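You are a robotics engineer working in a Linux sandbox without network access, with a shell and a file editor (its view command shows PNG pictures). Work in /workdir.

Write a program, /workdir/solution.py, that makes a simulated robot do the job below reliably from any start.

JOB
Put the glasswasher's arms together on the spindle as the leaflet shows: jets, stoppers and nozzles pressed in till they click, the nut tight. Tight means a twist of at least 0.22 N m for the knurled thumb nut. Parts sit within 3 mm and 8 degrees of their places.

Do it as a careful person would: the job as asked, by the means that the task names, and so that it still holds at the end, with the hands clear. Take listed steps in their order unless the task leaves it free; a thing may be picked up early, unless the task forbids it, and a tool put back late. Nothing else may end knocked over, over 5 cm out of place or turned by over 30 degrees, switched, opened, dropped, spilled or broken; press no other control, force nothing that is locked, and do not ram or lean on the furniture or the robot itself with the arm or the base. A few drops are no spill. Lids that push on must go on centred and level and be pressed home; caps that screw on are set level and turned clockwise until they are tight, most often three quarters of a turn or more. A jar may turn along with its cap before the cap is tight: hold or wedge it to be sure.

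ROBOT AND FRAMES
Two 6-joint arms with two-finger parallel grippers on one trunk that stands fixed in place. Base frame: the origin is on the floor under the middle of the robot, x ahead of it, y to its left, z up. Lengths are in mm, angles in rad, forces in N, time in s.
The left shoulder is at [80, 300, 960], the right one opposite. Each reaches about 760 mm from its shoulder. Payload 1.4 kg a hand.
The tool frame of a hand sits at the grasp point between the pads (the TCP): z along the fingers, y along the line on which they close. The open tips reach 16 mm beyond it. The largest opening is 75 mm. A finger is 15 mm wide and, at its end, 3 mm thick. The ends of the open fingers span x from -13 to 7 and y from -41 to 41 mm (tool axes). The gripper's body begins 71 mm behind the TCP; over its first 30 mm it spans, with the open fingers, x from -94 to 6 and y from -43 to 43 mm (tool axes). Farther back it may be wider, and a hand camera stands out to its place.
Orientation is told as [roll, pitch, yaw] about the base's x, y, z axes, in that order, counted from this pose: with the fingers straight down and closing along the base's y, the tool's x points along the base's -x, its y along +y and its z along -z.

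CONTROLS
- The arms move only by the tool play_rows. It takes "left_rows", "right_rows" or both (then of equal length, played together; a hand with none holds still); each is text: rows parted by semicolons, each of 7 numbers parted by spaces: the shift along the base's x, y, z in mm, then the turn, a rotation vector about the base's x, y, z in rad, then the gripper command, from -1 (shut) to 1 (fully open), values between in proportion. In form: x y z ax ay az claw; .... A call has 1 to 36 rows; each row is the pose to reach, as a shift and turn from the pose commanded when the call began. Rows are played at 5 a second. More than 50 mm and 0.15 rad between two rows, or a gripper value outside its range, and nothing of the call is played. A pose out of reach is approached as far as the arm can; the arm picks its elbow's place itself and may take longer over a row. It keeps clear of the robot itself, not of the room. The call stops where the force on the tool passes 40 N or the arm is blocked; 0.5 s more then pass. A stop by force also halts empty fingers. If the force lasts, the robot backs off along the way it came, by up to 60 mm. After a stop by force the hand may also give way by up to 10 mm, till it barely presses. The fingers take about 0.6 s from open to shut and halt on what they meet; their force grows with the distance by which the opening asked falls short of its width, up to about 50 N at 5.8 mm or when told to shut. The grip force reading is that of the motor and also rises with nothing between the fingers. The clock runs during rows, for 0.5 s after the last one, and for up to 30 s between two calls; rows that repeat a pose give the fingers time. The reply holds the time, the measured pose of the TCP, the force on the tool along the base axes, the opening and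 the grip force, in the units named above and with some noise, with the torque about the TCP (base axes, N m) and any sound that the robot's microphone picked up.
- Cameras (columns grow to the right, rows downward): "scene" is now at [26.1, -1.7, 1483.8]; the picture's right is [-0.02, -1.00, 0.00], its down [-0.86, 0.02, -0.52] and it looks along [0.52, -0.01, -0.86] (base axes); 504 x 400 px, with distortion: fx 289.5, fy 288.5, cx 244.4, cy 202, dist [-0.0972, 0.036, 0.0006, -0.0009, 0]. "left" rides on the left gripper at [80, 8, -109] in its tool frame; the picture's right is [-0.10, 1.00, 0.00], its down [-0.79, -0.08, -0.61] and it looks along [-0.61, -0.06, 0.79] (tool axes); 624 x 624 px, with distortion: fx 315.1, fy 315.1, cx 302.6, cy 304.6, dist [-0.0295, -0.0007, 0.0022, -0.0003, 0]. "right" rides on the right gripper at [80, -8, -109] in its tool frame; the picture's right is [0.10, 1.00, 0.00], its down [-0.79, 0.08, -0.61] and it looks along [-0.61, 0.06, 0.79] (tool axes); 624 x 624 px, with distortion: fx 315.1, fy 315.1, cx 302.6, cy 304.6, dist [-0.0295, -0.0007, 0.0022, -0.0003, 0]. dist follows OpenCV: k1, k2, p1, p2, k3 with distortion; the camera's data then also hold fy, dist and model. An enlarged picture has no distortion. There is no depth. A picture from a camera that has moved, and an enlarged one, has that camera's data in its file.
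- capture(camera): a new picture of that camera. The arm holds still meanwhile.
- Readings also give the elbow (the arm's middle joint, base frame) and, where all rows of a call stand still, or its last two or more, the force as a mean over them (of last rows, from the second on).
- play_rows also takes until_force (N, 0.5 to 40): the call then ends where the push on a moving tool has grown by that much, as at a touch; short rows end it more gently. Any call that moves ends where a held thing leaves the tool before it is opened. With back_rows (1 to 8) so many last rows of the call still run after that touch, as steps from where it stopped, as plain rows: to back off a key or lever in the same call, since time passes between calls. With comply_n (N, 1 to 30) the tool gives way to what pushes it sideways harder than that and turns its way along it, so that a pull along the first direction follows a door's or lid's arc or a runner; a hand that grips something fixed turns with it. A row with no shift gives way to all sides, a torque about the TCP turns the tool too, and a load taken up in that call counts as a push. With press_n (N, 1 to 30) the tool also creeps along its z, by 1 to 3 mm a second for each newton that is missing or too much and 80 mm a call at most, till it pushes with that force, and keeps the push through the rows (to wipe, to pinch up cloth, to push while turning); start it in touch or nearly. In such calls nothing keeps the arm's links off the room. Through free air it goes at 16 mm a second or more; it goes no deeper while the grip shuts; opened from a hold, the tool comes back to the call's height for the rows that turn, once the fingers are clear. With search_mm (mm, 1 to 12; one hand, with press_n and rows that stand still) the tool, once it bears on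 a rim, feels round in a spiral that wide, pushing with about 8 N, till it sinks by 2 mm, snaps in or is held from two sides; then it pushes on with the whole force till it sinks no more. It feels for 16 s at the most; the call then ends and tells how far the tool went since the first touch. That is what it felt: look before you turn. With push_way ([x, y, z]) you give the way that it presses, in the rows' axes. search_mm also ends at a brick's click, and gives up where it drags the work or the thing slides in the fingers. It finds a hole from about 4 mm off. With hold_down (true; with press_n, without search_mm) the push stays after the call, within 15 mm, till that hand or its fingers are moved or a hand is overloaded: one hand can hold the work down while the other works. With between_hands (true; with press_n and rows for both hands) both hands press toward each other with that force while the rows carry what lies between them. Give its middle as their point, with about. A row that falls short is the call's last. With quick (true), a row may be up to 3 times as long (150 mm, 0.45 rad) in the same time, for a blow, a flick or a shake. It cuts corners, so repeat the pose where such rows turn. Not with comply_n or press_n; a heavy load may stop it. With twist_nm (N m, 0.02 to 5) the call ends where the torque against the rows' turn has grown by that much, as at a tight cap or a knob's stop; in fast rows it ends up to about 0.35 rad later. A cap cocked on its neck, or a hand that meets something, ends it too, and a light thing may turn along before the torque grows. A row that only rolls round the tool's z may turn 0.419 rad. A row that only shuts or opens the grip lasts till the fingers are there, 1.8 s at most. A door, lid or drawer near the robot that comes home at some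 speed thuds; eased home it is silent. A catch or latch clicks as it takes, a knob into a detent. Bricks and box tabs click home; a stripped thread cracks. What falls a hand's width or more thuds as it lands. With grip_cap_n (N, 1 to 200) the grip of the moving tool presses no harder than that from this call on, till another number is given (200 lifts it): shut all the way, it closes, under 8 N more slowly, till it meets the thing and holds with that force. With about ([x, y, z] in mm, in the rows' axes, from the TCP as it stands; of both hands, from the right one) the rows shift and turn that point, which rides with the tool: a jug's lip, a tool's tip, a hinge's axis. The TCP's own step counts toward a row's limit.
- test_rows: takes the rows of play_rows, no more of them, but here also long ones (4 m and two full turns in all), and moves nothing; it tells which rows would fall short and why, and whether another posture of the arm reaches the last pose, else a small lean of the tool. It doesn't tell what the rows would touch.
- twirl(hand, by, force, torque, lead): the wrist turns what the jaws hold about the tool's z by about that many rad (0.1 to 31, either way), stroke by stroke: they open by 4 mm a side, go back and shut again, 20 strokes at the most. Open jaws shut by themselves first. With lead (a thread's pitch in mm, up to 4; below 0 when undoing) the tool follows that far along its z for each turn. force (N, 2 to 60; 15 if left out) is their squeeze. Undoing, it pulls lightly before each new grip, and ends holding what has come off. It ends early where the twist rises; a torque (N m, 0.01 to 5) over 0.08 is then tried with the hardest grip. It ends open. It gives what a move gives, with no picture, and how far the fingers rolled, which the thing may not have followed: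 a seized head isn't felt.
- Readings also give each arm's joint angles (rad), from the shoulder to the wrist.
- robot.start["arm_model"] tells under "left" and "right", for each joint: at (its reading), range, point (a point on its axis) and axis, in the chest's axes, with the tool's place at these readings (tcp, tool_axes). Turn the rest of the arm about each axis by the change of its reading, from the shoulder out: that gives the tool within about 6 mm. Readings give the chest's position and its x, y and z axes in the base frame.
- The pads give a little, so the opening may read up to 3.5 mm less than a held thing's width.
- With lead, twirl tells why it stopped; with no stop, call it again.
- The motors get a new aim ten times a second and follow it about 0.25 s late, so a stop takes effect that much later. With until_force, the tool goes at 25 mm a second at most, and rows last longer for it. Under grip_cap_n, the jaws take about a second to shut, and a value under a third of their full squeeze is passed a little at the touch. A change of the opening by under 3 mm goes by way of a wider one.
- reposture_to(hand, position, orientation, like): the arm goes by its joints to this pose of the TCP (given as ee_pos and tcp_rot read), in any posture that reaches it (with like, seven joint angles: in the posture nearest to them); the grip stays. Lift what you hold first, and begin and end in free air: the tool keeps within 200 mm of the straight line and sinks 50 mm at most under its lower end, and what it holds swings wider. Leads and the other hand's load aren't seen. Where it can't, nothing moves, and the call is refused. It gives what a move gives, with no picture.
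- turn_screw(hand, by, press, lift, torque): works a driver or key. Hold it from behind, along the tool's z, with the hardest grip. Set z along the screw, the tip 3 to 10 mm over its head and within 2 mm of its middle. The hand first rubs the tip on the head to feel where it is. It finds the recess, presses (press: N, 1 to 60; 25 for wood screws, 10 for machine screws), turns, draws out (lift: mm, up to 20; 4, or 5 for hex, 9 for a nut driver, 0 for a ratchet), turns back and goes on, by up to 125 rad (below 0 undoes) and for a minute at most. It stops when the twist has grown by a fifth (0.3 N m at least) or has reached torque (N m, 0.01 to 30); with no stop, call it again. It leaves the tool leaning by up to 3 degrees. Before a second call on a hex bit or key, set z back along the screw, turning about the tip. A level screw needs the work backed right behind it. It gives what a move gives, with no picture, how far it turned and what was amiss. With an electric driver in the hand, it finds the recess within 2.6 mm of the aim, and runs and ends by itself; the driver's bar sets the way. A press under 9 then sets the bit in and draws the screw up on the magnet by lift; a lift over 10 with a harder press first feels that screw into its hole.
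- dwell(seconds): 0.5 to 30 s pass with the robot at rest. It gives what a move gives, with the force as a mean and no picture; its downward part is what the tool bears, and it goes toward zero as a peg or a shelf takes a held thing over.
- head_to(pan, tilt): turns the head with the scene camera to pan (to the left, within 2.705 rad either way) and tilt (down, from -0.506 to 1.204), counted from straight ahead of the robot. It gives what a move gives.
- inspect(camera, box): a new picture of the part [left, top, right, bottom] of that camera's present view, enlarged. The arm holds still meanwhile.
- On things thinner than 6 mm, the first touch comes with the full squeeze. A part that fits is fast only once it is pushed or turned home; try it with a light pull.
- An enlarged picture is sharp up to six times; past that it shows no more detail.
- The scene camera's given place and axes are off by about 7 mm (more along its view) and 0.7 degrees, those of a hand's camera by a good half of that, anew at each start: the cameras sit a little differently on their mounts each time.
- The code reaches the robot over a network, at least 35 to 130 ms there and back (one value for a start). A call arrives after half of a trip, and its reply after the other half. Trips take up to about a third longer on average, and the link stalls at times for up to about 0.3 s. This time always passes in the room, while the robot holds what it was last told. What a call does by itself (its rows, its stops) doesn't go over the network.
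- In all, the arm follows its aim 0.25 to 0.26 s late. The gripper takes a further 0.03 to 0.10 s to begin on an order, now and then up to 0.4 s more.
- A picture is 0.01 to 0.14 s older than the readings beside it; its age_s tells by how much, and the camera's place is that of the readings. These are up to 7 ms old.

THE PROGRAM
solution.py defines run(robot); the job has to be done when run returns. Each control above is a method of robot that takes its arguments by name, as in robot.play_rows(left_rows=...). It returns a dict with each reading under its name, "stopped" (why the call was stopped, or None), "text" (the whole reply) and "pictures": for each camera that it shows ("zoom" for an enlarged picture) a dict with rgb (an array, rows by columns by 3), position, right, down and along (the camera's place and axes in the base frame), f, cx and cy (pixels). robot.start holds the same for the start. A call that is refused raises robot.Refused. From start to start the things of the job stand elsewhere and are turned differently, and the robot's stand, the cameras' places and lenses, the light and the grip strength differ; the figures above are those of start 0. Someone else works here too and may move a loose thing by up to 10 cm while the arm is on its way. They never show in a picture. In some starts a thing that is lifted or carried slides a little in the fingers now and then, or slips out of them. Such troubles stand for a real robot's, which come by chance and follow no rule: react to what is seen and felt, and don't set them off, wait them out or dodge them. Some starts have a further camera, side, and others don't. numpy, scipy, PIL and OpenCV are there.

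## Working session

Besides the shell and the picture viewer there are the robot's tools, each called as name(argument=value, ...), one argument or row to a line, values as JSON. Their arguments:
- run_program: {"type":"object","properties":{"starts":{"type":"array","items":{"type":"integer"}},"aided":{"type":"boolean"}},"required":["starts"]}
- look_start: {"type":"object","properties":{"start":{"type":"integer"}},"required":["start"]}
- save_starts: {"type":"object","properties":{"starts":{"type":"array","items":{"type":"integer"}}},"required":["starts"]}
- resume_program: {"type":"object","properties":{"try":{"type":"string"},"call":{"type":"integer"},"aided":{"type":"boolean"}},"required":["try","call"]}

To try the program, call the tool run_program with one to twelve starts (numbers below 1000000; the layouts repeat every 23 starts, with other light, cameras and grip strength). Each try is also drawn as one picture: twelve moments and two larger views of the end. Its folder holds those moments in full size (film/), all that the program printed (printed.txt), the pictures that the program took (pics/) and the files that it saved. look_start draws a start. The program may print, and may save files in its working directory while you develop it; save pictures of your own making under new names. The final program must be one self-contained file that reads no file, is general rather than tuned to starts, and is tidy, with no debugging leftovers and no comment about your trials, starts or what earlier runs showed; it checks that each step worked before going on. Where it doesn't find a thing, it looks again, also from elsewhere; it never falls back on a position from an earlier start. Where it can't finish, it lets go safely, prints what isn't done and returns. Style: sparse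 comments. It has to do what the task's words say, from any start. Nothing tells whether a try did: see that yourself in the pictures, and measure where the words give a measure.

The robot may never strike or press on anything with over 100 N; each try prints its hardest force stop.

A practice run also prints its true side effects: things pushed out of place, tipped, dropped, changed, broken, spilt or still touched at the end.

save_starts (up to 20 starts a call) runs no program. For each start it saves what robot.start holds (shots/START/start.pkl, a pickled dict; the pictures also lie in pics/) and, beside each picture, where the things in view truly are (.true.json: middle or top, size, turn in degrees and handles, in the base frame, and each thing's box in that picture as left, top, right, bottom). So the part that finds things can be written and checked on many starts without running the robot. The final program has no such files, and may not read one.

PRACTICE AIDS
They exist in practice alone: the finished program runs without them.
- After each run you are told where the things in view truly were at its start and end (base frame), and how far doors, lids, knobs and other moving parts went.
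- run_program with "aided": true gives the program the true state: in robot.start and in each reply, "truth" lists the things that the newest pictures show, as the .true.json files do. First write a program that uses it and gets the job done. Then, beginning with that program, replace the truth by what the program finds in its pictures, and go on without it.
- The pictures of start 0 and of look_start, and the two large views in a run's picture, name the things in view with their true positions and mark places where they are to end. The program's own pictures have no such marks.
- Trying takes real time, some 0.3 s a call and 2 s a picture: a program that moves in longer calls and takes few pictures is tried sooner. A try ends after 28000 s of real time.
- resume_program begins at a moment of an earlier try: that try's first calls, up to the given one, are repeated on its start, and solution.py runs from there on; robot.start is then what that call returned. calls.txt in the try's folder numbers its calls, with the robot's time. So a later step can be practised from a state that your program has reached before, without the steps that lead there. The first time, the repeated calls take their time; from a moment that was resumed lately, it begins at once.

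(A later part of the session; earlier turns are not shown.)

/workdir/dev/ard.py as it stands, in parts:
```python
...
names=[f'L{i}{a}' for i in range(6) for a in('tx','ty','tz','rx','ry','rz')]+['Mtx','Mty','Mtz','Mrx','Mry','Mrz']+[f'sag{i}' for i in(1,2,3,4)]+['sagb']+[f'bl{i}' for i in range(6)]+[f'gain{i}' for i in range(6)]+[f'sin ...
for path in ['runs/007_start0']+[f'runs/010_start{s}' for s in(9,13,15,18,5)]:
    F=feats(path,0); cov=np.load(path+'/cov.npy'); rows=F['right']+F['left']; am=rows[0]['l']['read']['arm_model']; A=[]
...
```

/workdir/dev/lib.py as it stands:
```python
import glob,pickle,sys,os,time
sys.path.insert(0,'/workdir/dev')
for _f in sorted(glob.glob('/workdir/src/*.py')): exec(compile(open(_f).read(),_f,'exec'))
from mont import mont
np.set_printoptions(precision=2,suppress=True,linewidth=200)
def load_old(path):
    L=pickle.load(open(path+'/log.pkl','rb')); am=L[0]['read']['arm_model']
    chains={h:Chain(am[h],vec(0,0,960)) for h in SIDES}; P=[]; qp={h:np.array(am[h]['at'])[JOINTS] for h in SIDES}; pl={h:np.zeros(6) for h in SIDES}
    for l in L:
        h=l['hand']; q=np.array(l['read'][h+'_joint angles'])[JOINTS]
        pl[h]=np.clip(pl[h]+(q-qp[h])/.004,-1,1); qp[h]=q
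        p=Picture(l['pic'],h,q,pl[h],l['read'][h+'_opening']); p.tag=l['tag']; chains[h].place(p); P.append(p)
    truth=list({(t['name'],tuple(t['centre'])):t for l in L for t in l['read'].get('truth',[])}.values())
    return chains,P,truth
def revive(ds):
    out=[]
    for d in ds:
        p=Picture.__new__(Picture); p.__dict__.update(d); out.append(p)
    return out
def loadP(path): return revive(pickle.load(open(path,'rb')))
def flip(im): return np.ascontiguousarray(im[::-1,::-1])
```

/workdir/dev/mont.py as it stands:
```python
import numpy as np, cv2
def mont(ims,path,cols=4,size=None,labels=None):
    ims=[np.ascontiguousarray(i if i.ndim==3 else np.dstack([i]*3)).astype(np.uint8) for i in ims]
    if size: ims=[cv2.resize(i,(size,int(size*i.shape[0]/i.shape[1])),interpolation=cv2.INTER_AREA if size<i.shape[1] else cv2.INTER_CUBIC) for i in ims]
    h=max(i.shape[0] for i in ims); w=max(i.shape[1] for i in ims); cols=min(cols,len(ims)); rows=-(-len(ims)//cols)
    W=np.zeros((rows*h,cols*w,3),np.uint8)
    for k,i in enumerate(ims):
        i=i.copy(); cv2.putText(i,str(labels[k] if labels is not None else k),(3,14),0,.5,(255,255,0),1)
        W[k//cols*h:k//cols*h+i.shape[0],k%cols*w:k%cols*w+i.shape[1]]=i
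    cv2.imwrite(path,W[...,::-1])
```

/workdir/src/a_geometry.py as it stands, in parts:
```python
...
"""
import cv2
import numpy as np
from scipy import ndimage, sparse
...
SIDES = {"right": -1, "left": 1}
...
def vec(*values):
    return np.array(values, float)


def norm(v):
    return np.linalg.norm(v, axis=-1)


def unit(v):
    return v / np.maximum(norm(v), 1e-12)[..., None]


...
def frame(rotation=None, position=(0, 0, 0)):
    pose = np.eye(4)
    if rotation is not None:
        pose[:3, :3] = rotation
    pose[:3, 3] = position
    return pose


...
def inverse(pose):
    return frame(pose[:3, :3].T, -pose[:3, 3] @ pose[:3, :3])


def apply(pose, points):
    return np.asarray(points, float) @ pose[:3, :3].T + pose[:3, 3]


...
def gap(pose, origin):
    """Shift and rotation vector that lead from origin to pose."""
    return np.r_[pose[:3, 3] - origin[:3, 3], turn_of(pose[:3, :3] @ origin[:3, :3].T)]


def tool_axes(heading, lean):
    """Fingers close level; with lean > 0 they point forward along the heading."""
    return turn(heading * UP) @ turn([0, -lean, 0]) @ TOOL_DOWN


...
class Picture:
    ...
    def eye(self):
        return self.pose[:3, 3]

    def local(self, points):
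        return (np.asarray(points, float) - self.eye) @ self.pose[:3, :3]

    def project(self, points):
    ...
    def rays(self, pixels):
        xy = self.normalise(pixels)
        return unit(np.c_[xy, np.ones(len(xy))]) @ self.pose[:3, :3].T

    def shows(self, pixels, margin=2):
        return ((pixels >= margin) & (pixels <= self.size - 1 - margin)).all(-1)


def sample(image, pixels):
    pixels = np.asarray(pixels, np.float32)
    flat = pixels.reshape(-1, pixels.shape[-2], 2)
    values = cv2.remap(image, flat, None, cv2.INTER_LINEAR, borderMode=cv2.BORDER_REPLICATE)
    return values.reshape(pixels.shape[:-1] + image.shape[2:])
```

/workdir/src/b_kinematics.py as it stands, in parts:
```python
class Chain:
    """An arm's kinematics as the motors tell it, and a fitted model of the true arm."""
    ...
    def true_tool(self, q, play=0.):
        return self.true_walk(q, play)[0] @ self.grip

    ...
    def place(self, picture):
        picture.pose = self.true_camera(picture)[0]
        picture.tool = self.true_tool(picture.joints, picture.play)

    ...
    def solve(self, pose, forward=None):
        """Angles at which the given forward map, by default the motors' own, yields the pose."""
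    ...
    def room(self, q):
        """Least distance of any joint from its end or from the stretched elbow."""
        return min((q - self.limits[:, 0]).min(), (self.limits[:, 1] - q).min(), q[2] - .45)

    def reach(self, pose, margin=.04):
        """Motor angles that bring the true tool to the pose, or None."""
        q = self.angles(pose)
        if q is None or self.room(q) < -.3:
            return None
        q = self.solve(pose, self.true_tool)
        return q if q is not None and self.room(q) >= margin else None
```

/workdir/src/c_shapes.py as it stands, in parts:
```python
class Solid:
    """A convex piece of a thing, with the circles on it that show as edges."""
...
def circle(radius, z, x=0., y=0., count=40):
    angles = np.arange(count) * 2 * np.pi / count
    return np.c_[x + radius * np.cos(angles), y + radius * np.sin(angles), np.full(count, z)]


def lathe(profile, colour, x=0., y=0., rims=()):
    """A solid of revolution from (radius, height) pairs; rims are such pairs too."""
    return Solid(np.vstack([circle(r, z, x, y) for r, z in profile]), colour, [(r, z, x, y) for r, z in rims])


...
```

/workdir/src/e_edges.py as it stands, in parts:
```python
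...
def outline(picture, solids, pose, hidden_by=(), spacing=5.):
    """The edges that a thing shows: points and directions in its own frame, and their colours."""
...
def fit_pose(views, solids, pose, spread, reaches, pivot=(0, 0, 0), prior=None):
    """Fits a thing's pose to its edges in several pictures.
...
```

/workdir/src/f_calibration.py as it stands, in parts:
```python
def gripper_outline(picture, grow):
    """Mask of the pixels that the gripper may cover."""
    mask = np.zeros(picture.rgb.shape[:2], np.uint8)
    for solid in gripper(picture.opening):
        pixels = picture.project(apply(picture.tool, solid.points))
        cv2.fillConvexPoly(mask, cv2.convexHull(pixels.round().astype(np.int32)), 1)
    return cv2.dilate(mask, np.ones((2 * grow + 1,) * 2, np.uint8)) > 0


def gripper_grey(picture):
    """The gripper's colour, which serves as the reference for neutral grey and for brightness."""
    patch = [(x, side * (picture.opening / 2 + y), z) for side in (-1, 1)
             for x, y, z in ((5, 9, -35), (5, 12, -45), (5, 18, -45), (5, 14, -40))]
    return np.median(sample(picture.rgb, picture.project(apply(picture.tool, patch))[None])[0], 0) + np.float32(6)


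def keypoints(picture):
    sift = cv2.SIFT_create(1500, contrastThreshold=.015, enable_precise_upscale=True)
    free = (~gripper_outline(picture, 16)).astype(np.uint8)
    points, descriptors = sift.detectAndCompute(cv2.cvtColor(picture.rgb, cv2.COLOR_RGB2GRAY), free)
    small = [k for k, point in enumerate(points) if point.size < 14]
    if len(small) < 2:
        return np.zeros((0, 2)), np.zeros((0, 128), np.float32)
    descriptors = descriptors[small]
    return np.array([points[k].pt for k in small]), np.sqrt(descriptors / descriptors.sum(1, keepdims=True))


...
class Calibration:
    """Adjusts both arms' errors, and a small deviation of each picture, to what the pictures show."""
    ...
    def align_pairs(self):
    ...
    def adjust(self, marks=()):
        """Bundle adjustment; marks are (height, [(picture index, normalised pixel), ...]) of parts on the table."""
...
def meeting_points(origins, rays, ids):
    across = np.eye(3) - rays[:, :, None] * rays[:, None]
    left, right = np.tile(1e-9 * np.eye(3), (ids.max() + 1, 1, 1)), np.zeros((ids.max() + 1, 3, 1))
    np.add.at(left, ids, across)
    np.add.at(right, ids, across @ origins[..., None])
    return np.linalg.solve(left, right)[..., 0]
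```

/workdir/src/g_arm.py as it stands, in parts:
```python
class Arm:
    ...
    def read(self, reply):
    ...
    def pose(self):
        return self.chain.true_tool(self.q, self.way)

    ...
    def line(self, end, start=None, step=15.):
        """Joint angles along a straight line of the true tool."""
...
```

View /workdir/pics/m.png

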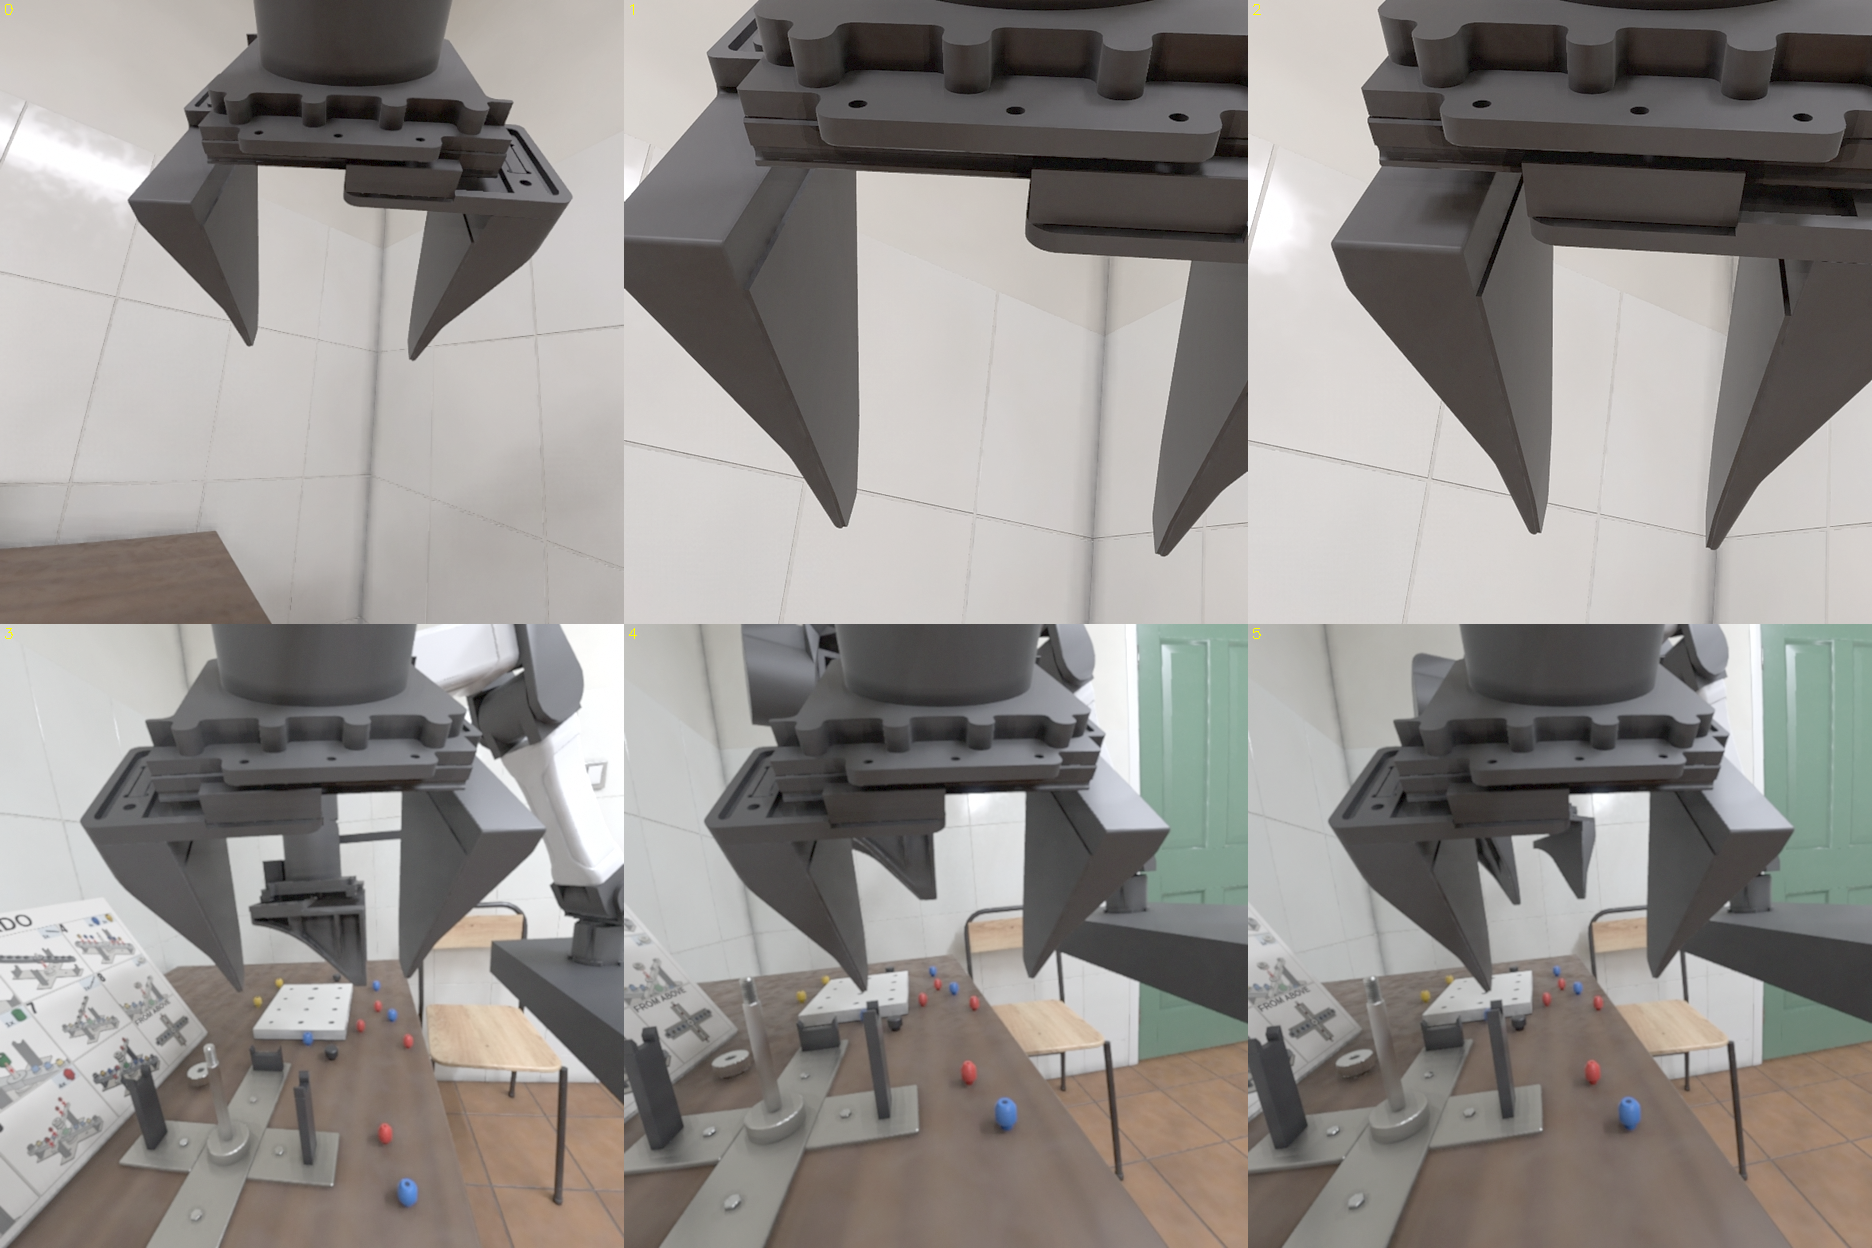

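```bash
cd /workdir; cat > /tmp/a.py <<'E'
exec(open('/workdir/dev/lib.py').read())
P=loadP('runs/017_start0/P.pkl')
ims=[]
for i in (1,3,0,2):
    p=P[i]; g=cv2.cvtColor(p.rgb,cv2.COLOR_RGB2GRAY); big=cv2.resize(g,None,fx=4,fy=4,interpolation=cv2.INTER_CUBIC)
    m=(big<105).astype(np.uint8); c=max(cv2.findContours(m,cv2.RETR_EXTERNAL,cv2.CHAIN_APPROX_NONE)[0],key=len)
    a=(cv2.approxPolyDP(c,3.5 if i%2 else 3,True)[:,0]+.5)/4-.5
    print(i,[tuple((623-x).round(1).tolist()) for x in a if 623-x[1]>(160 if i%2 else 20)])
E
python3 /tmp/a.py
```

```text
1 [(542.9, 554.9), (594.9, 493.4), (623.4, 471.1), (-0.4, 201.6), (-0.4, 287.9), (162.9, 453.4), (178.9, 475.9), (178.6, 477.1), (209.4, 523.9), (212.4, 526.9), (217.1, 527.6), (218.6, 526.1), (222.6, 525.9), (232.9, 488.9), (234.9, 414.6), (231.6, 170.9), (240.9, 170.4), (404.4, 178.6), (405.6, 180.6), (401.9, 209.9), (400.6, 233.1), (403.1, 239.6), (411.4, 246.6), (419.1, 250.1), (430.1, 252.4), (564.4, 259.6), (567.1, 261.1), (537.9, 434.4), (528.4, 512.1), (530.6, 552.1), (537.6, 555.9)]
3 [(467.1, 573.1), (467.9, 549.6), (477.6, 536.9), (478.1, 534.1), (510.9, 483.4), (623.4, 379.6), (131.1, 163.1), (133.1, 166.6), (83.9, 240.1), (83.1, 246.4), (97.9, 284.9), (103.4, 292.9), (247.1, 463.9), (261.6, 494.6), (282.4, 532.6), (286.6, 533.9), (288.9, 532.1), (292.9, 531.6), (298.9, 502.9), (303.1, 429.4), (304.6, 245.1), (490.4, 256.1), (465.6, 429.9), (457.9, 507.1), (457.4, 546.6), (467.6, 550.4), (466.4, 563.9)]
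0 [(413.9, 360.1), (443.4, 326.1), (513.6, 271.9), (531.1, 256.6), (539.1, 246.9), (571.6, 197.6), (571.1, 194.6), (523.9, 128.4), (518.1, 125.1), (504.9, 123.4), (512.9, 102.9), (511.9, 100.4), (494.1, 98.6), (486.1, 95.6), (449.1, 40.6), (443.6, 38.1), (256.9, 32.4), (245.9, 33.9), (247.4, 46.4), (183.9, 107.4), (188.1, 123.6), (187.6, 129.9), (127.6, 199.4), (128.1, 202.1), (140.1, 223.9), (223.1, 309.1), (244.1, 341.9), (247.9, 345.9), (251.9, 345.1), (252.9, 343.6), (257.4, 326.6), (258.1, 279.9), (257.1, 166.4), (258.1, 165.1), (343.9, 169.4), (344.9, 172.4), (343.1, 186.1), (343.6, 199.6), (347.4, 203.4), (353.9, 205.9), (382.4, 208.1), (384.4, 210.9), (384.4, 223.4), (385.4, 222.1), (385.1, 209.1), (386.6, 208.4), (426.4, 210.6), (411.9, 302.1), (407.4, 338.6), (408.6, 358.1), (411.9, 360.4)]
2 [(376.9, 361.1), (377.4, 356.9), (399.6, 322.4), (469.9, 256.9), (480.6, 242.6), (505.1, 191.9), (504.9, 188.9), (497.4, 172.6), (498.4, 169.1), (501.1, 166.6), (506.4, 154.4), (505.6, 152.1), (511.6, 139.4), (503.9, 124.6), (512.9, 101.9), (510.9, 99.9), (494.1, 98.6), (486.1, 95.6), (449.1, 40.6), (443.6, 38.1), (256.9, 32.4), (245.9, 33.9), (247.4, 46.4), (207.4, 85.9), (212.1, 108.4), (198.4, 125.6), (201.9, 137.4), (201.1, 141.9), (203.9, 150.9), (206.9, 155.4), (207.9, 164.1), (182.6, 202.1), (182.9, 204.9), (189.9, 223.4), (264.1, 312.6), (280.6, 345.9), (283.4, 349.1), (287.9, 348.1), (291.6, 325.9), (293.1, 291.6), (293.9, 203.6), (303.1, 203.1), (365.9, 206.6), (383.6, 208.9), (384.1, 237.1), (374.9, 302.6), (371.6, 337.6), (371.4, 355.4), (376.1, 358.1)]
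```

```bash
cd /workdir; cat > /tmp/a.py <<'E'
exec(open('/workdir/dev/lib.py').read())
from scipy.optimize import least_squares
P=loadP('runs/017_start0/P.pkl')
for p in P: p.pose=inverse(p.tool)@p.pose   # camera in tool frame
F=lambda u:623-np.array(u,float)
obs=[(1,(222.6,525.9),1),(1,(530.6,552.1),-1),(3,(292.9,531.6),1),(3,(457.4,546.6),-1)]
print(P[1].rays([F((222.6,525.9))]),P[1].eye)
def res(x): return np.concatenate([P[i].project(vec(6,s*P[i].opening/2,16)+x)-F(u) for i,u,s in obs])
r=least_squares(res,np.zeros(3)); print(r.x,r.fun)
for p in P[:8]: p.pose[:3,3]-=r.x
def onplane(i,u,ax,val):
    p=P[i]; d=p.rays([F(u)])[0]; return p.eye+d*(val-p.eye[ax])/d[ax]
print('inner L75'); [print(onplane(1,u,1,37.55)) for u in[(222.6,525.9),(232.9,488.9),(234.9,414.6),(231.6,170.9),(125,291)]]
print('inner R75'); [print(onplane(1,u,1,-37.55)) for u in[(530.6,552.1),(528.4,512.1),(537.9,434.4),(567.1,261.1)]]
print('front L40'); [print(onplane(3,u,0,6)-[0,20.05,0]) for u in[(282.4,532.6),(261.6,494.6),(247.1,463.9),(103.4,292.9),(97.9,284.9),(83.1,246.4),(213,248),(230,296)]]
print('front R75'); [print(onplane(0,u,0,6)+[0,37.55,0]) for u in[(413.9,360.1),(443.4,326.1),(513.6,271.9),(531.1,256.6),(539.1,246.9),(571.6,197.6),(343.6,199.6),(353.9,205.9)]]
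def tri(a,b,s):
    (i,u),(j,v)=a,b
    o=np.array([P[i].eye-[0,s*P[i].opening/2,0],P[j].eye-[0,s*P[j].opening/2,0]]); d=np.array([P[i].rays([F(u)])[0],P[j].rays([F(v)])[0]])
    return meeting_points(o,d,np.zeros(2,int))[0]
print(tri((0,(127.6,200.5)),(2,(182.6,203.3)),1),tri((0,(140.1,223.9)),(2,(189.9,223.4)),1),tri((0,(571.4,196)),(2,(505,190.4)),-1),tri((0,(343.6,199.6)),(2,(293.9,199)),-1),tri((0,(223.1,309.1)),(2,(264.1,312.6)),1))
print('body'); [print(onplane(0,u,0,6)) for u in[(198.4,125.6),(207.9,164.1),(511.6,139.4),(498.4,169.1),(207.4,85.9),(512.9,101.9)]]
E
python3 /tmp/a.py
```

```text
[[-0.51  0.26  0.82]] [  80.05   -8.52 -109.92]
[-5.78 -5.08  2.96] [ 0.16 -0.34  0.09 -0.1  -0.12 -0.37 -0.12  0.79]
inner L75
[ 5.87 37.55 16.05]
[-5.62 37.55 16.18]
[-18.27  37.55   1.68]
[-48.17  37.55 -45.25]
[ 13.14  37.55 -57.75]
inner R75
[  6.02 -37.55  15.92]
[ -4.83 -37.55  14.8 ]
[-17.68 -37.55   0.15]
[-37.74 -37.55 -34.34]
front L40
[ 6.    2.7  16.71]
[6.   6.   1.19]
[ 6.    7.8  -9.72]
[  6.    25.39 -51.64]
[  6.    25.8  -53.13]
[  6.    25.8  -59.92]
[  6.     5.69 -60.92]
[  6.     4.51 -52.57]
front R75
[ 6.   -2.99 17.24]
[  6.    -8.28 -10.7 ]
[  6.   -21.39 -42.06]
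[  6.   -23.58 -48.77]
[  6.   -23.99 -52.6 ]
[  6.   -23.8  -68.85]
[  6.    35.35 -64.12]
[  6.    32.35 -62.35]
[  5.54  25.91 -59.85] [  2.75  27.87 -49.96] [  5.04 -24.14 -68.88] [-13.53  35.64 -51.74] [  6.13   7.79 -10.65]
body
[  6.    34.05 -81.87]
[  6.    34.31 -72.41]
[  6.   -39.8  -81.97]
[  6.   -39.77 -74.96]
[  6.    29.49 -90.17]
[  6.   -36.7  -89.42]
```

```bash
cd /workdir; cat > /tmp/a.py <<'E'
exec(open('/workdir/dev/lib.py').read())
P=loadP('runs/017_start0/P.pkl')
chains,Q,_=load_old('runs/007_start0')
S=[p for h in SIDES for p in [q for q in Q if q.side==h][::3]]
c=Calibration(chains,S); c.align_pairs(); c.adjust()
pickle.dump({h:chains[h].errors for h in chains},open('/tmp/e0.pkl','wb'))
ch0=Chain(pickle.load(open('shots/0/start.pkl','rb'))['arm_model']['right'],vec(0,0,960))
ims=[]
for i in(12,13):
    p=P[i]; chains['left'].place(p); q=ch0.solve(p.other['right'],ch0.true_tool); T=chains['right'].true_tool(q)
    xs,zs=np.meshgrid(np.arange(-130,110,.3),np.arange(-190,30,.3))
    im=sample(p.rgb,p.project(apply(T,np.dstack([xs,0*xs+(38 if i==13 else 0),zs]))))
    im=(255*(im/255.)**.6).astype(np.uint8)
    for x in range(-120,110,20): cv2.line(im,(int((x+130)/.3),0),(int((x+130)/.3),999),(0,200,0),1); cv2.putText(im,str(x),(int((x+130)/.3),720),0,.4,(255,0,0))
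    for z in range(-180,30,20): cv2.line(im,(0,int((z+190)/.3)),(999,int((z+190)/.3)),(0,200,0),1); cv2.putText(im,str(z),(0,int((z+190)/.3)),0,.4,(255,0,0))
    ims.append(im)
mont(ims,'pics/m.png',cols=2)
for h in SIDES: print(chains[h].errors[36:42])
E
python3 /tmp/a.py
```

```text
[ 4.57  4.02 -3.82 -0.   -0.   -0.  ]
[-0.86  2.44 -0.64  0.01 -0.01 -0.  ]
```

View /workdir/pics/m.png

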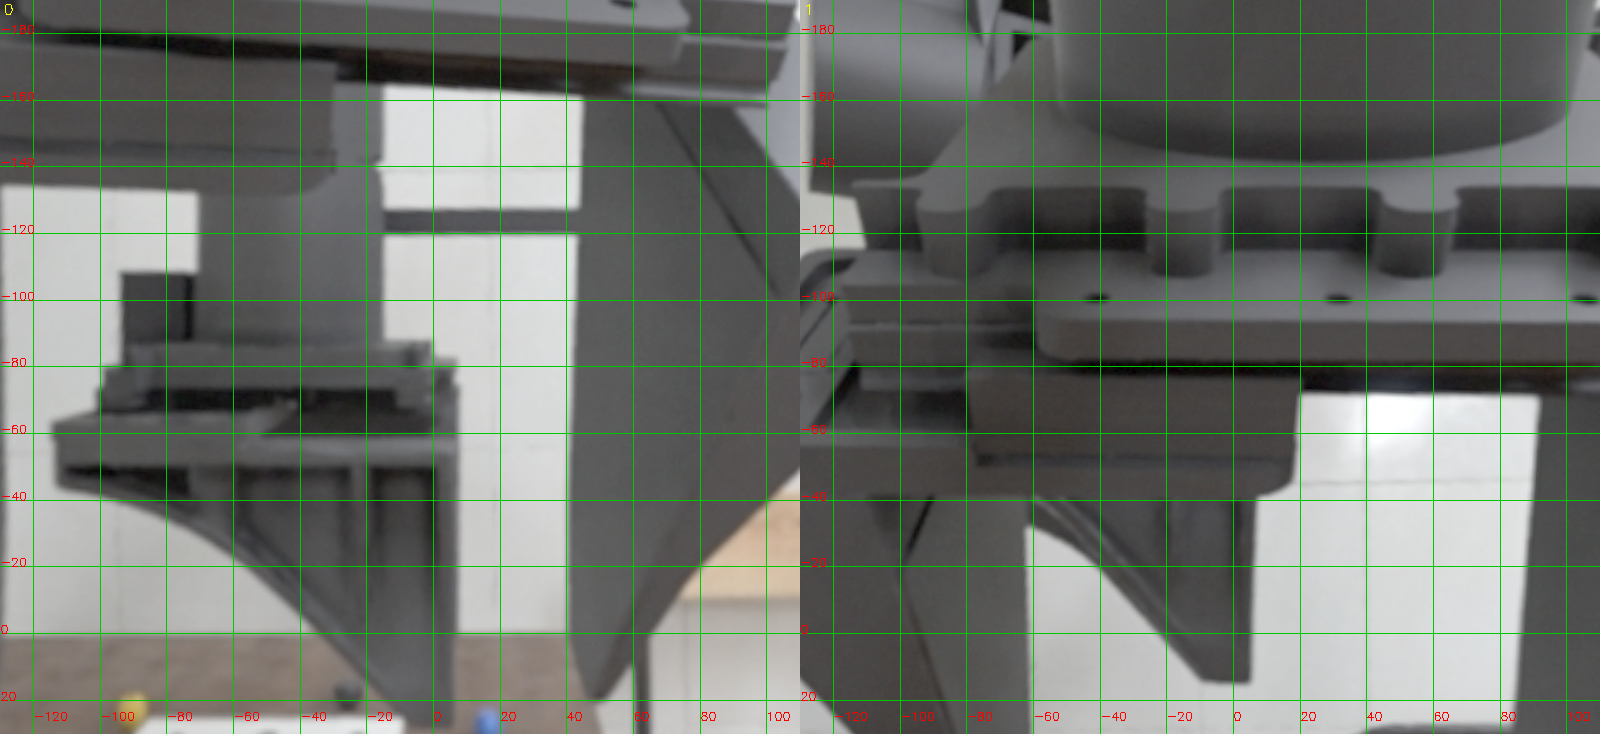

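```bash
cd /workdir; cat > src/d_models.py <<'E'


@lru_cache(64)
def gripper_at(opening):
    waist = [(6, 0, -10.5), (6, 8.1, -10.5), (-24, 0, -10.5), (-32, 5.5, -10.5)]
    tip = [(6, 0, 16), (6, 2.8, 16.4), (-5.3, 0, 16), (-9, 2.8, 15.5), (-18, 0, 1), *waist]
    blade = [(6, 0, -52), (6, 25, -52), (-50, 0, -52), (-94, 22, -52), (-62, 12, -32), *waist]
    root = [(x, y, z) for x in (-94, 6) for y in (3, 26) for z in (-50, -69)]
    solids = [Solid((np.array(piece) + [0, opening / 2, 0]) * [1, side, 1], "black")
              for piece in (tip, blade, root) for side in (-1, 1)]
    return solids + [box((-94, 7), (-43, 43), (-61, -88), None), box((-94, -70), (-43, 43), (-88, -110), None),
                     lathe([(30, -88), (30, -185)], None, x=-44), box((-20, 85), (-14, 14), (-118, -130), None),
                     box((62, 112), (-26, 26), (-98, -142), None)]


def gripper(opening):
    """The gripper's pieces in the tool frame: fingertips, blades, roots, body, and last the camera."""
    return gripper_at(round(opening * 5) / 5)
E
python3 - <<'E'
import re
p='/workdir/src/a_geometry.py'; s=open(p).read()
s=s.replace('import cv2\n','from functools import lru_cache\n\nimport cv2\n'); open(p,'w').write(s)
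p='/workdir/src/f_calibration.py'; s=open(p).read()
s=s.replace("for solid in gripper(picture.opening):","for solid in gripper(picture.opening)[:-2]:")
s=s.replace('''def keypoints(''','''def fit_fingers(chain, pictures):
    """Finds where the fingers truly are from the one thing that all of a hand's pictures share."""
    still = copy(pictures[0])
    still.rgb = np.median([picture.rgb for picture in pictures], 0).astype(np.uint8)
    still.white = gripper_grey(still)
    cover = [([box((-150, 30), (-80, 80), (-44, -95), None)], still.tool)]
    tool, share, _ = fit_pose([(still, cover)], gripper(still.opening)[:4], still.tool,
                              vec(3, 3, 3, .005, .005, .005), (6, 4, 2, 1, .7))
    if share > .4:
        chain.grip = chain.grip @ inverse(still.tool) @ tool
    return share


def keypoints(''')
open(p,'w').write(s)
p='/workdir/src/a_geometry.py'; s=open(p).read()
s=s.replace('from functools','from copy import copy\nfrom functools'); open(p,'w').write(s)
E
cat >> dev/lib.py <<'E'
def draw(im,p,solids,pose,hidden=(),col=(0,255,0),k=1,spacing=3):
    pts,_,_=outline(p,solids,pose,hidden,spacing)
    for u in p.project(apply(pose,pts)): cv2.circle(im,tuple(((u+.5)*k*16-8).round().astype(int)),10,col,-1,cv2.LINE_AA,4)
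    return im
def gam(im,g=.6): return (255*(im/255.)**g).astype(np.uint8)
E
cat > /tmp/a.py <<'E'
exec(open('/workdir/dev/lib.py').read())
ims=[]
for s in (5,9,13,15,18):
    chains,P,truth=load_old(f'runs/010_start{s}')
    S=[p for p in P if p.tag=='survey']
    c=Calibration(chains,S); c.align_pairs(); c.adjust()
    for h in SIDES:
        Q=[p for p in S if p.side==h]; sh=fit_fingers(chains[h],Q); print(s,h,round(sh,2),gap(chains[h].grip,np.eye(4))*[1,1,1,57,57,57],chains[h].errors[36:39])
        p=Q[1]; T=p.tool@chains[h].grip; im=cv2.resize(gam(p.rgb),None,fx=2,fy=2,interpolation=cv2.INTER_CUBIC)
        draw(im,p,gripper(75)[:6],T,k=2,spacing=8); p.tool=T
        im[cv2.resize(cv2.Canny(gripper_outline(p,0).astype(np.uint8)*255,1,2),None,fx=2,fy=2)>200]=(255,0,0)
        if s in(9,18): ims.append(flip(im)[:780,200:1200])
mont(ims,'pics/m.png',cols=2,size=900)
E
python3 /tmp/a.py
```

```text
5 right 0.88 [ 0.57  1.13 -0.97  0.06  0.03 -0.04] [ 1.55 -3.2   0.35]
5 left 1.0 [ 1.28 -0.16 -0.62  0.1   0.04 -0.07] [ 3.51  3.99 -0.62]
9 right 1.0 [-0.31 -0.27 -2.44  0.07  0.02 -0.07] [ 0.43 -0.02 -0.67]
9 left 0.98 [-0.69 -1.14 -0.45  0.01  0.03  0.  ] [ 5.67 -2.68 -0.65]
13 right 0.97 [-1.7   0.52 -1.35  0.06  0.02 -0.07] [ 1.16 -2.79 -1.08]
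13 left 1.0 [-1.    1.89 -1.38 -0.03  0.03  0.02] [ 3.61 -1.29 -2.89]
15 right 1.0 [-0.3   0.01 -3.35  0.12  0.   -0.15] [-4.32 -0.66  1.52]
15 left 1.0 [ 0.31 -0.84 -1.69  0.01  0.04 -0.01] [ 2.86 -2.37 -1.92]
18 right 0.97 [ 0.11 -0.05 -1.19  0.08  0.04 -0.06] [ 1.72 -0.42  0.85]
18 left 0.97 [-0.2  -1.27 -0.55  0.02  0.04 -0.02] [-0.27  2.16  0.8 ]
```

View /workdir/pics/m.png

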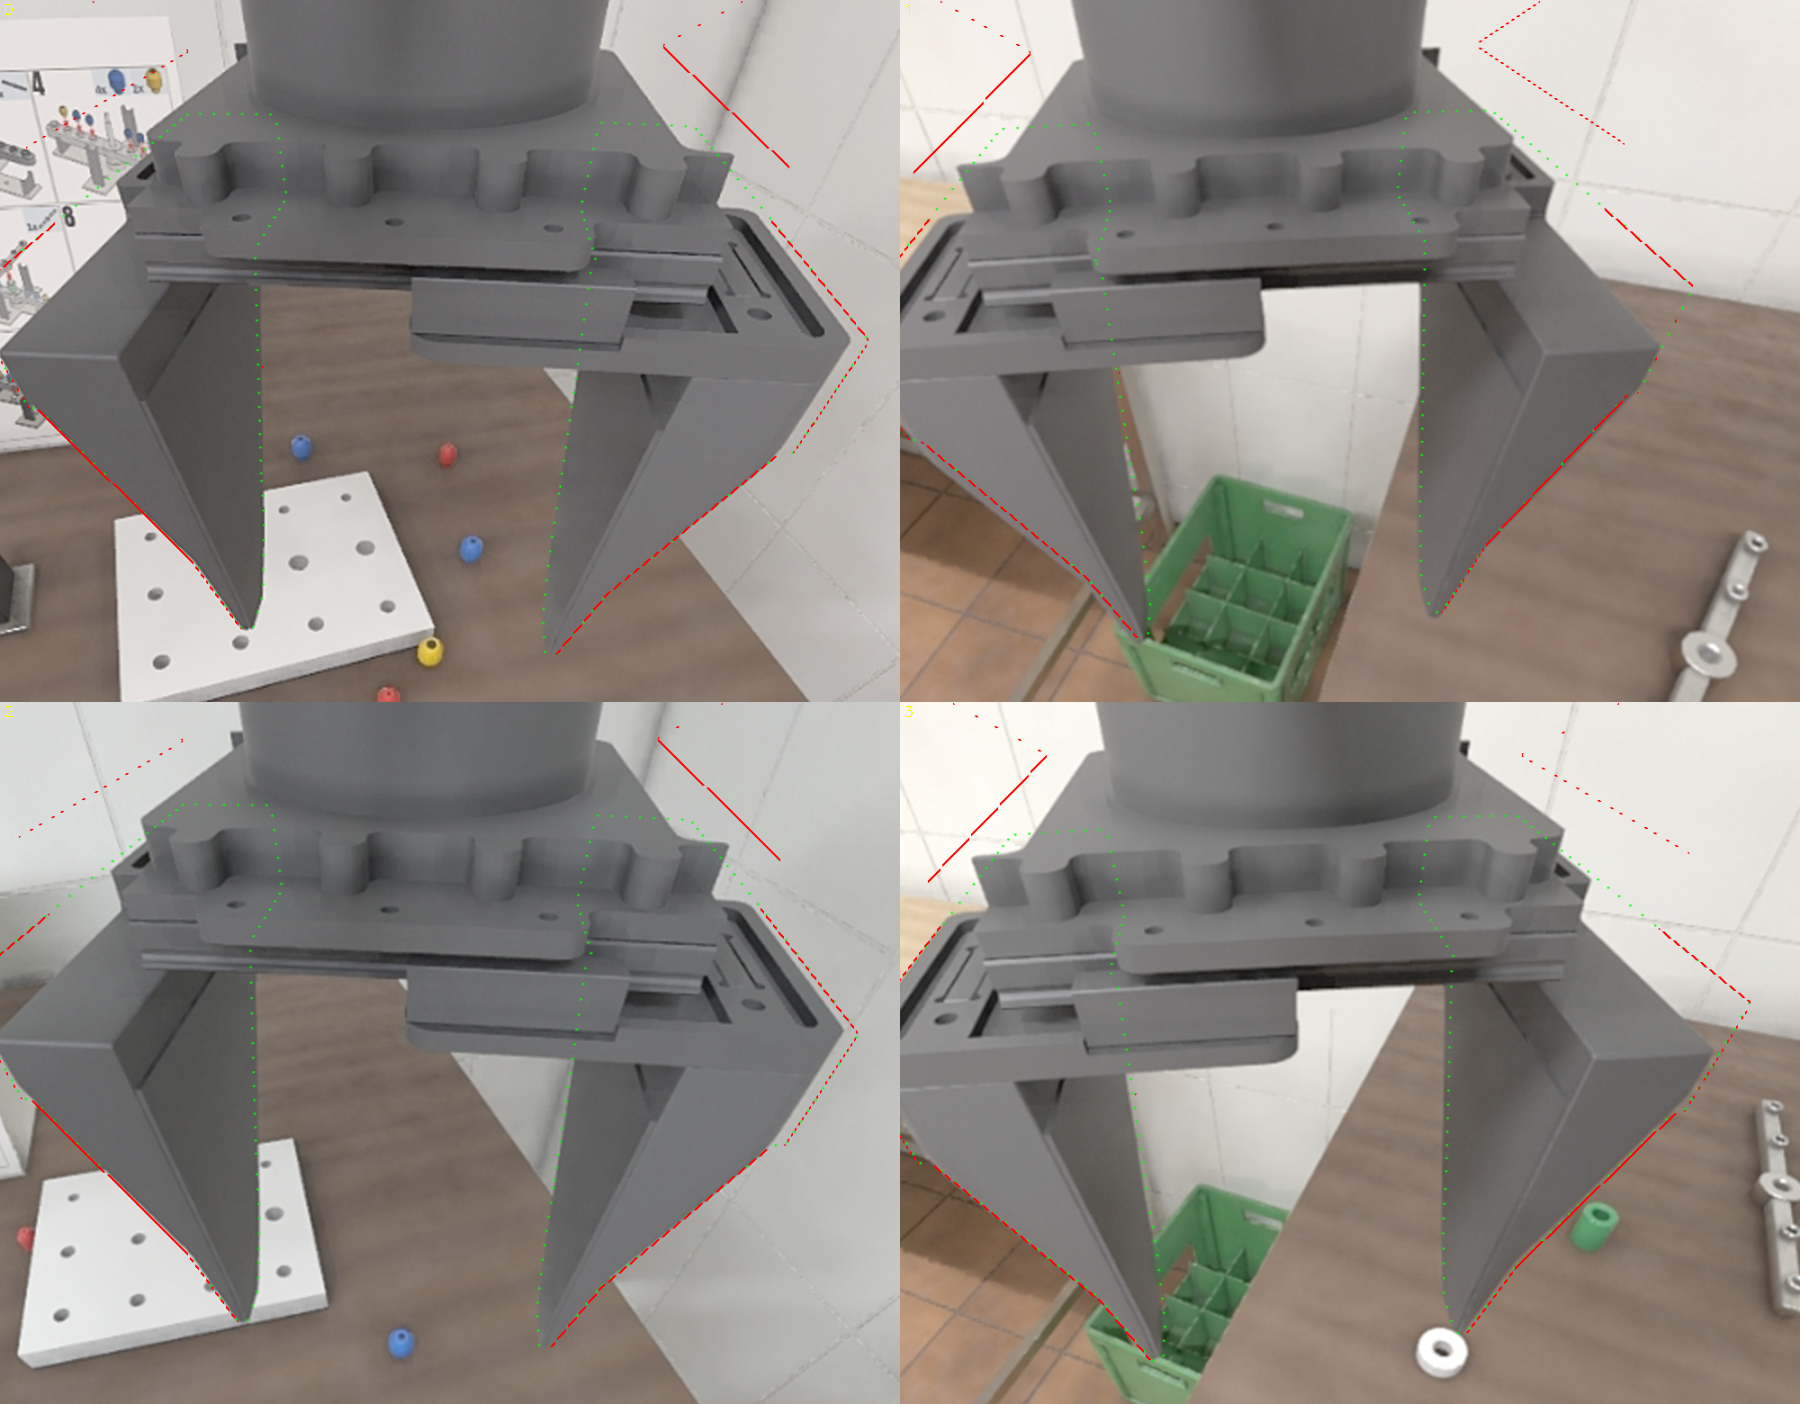

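```bash
cd /workdir; cat > /tmp/a.py <<'E'
exec(open('/workdir/dev/lib.py').read())
chains,P,truth=load_old('runs/010_start9'); print([p.opening for p in P[:12]])
SURVEY=[(300,330,990,0,-5),(290,510,980,25,0),(450,560,960,-30,20),(500,480,950,10,22),(520,330,960,-5,20),(470,400,920,-75,30),(380,300,930,-100,-10),(450,230,940,65,5),(510,170,960,-25,25),(480,80,950,-70,30),(400,60,950,15,20),(310,110,970,-20,-5)]
X,Y=np.meshgrid(np.arange(780,260,-5.),np.arange(620,-760,-5.),indexing='ij'); G=np.dstack([X,Y,0*X+750]); cov=np.zeros(X.shape); top=np.zeros(X.shape)
for h,sg in SIDES.items():
    p0=[p for p in P if p.side==h][0]; m=(~gripper_outline(p0,6)).astype(np.float32); mount=inverse(p0.tool)@p0.pose
    for x,y,z,a,l in SURVEY:
        T=frame(tool_axes(sg*a*DEG,l*DEG),[x,sg*y,z]); q=chains[h].reach(T)
        if h=='left' or q is None: print((x,y,z,a,l),q,None if q is None else round(chains[h].room(q),2))
        p=copy(p0); p.pose=T@mount; u=p.project(G); d=G-p.eye
        ok=p.shows(u,8)&(sample(m,u)>.9)&(p.local(G)[...,2]>0)&(norm(d)<560)
        cov+=ok&(-unit(d)[...,2]>.5); top+=ok&(-unit(d)[...,2]>.8)
ims=[cv2.applyColorMap((np.clip(c,0,6)*42).astype(np.uint8),cv2.COLORMAP_TURBO)[...,::-1] for c in(cov,top)]
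mont([cv2.resize(i,None,fx=4,fy=4,interpolation=0) for i in ims],'pics/m.png',cols=1)
E
python3 /tmp/a.py
```

```text
[74.8, 74.8, 74.8, 74.8, 74.8, 74.8, 74.8, 74.8, 74.8, 74.8, 74.8, 74.8]
(300, 330, 990, 0, -5) [-0.1   0.14  1.66  1.43  1.58 -0.1 ] 0.1
(290, 510, 980, 25, 0) [-0.7   0.32  1.46  1.37  1.58 -0.26] 0.17
(450, 560, 960, -30, 20) [-0.61  0.78  0.8   1.4   1.26 -1.11] 0.13
(500, 480, 950, 10, 22) [-0.4   0.64  1.11  1.02  1.49 -0.21] 0.52
(520, 330, 960, -5, 20) [-0.07  0.61  1.11  1.07  1.52 -0.15] 0.46
(470, 400, 920, -75, 30) [-0.34  0.63  1.23  1.32  1.05 -1.66] 0.21
(380, 300, 930, -100, -10) [ 0.23  0.2   1.85  1.1   1.74 -1.52] 0.43
(450, 230, 940, 65, 5) [0.11 0.52 1.31 1.28 1.65 1.24] 0.26
(510, 170, 960, -25, 25) [ 0.27  0.54  1.23  0.93  1.5  -0.15] 0.6
(480, 80, 950, -70, 30) [ 0.41  0.57  1.23  0.96  1.19 -0.74] 0.58
(400, 60, 950, 15, 20) [0.64 0.47 1.36 1.1  1.84 0.87] 0.44
(310, 110, 970, -20, -5) [0.6  0.41 1.39 1.43 1.54 0.25] 0.11
```

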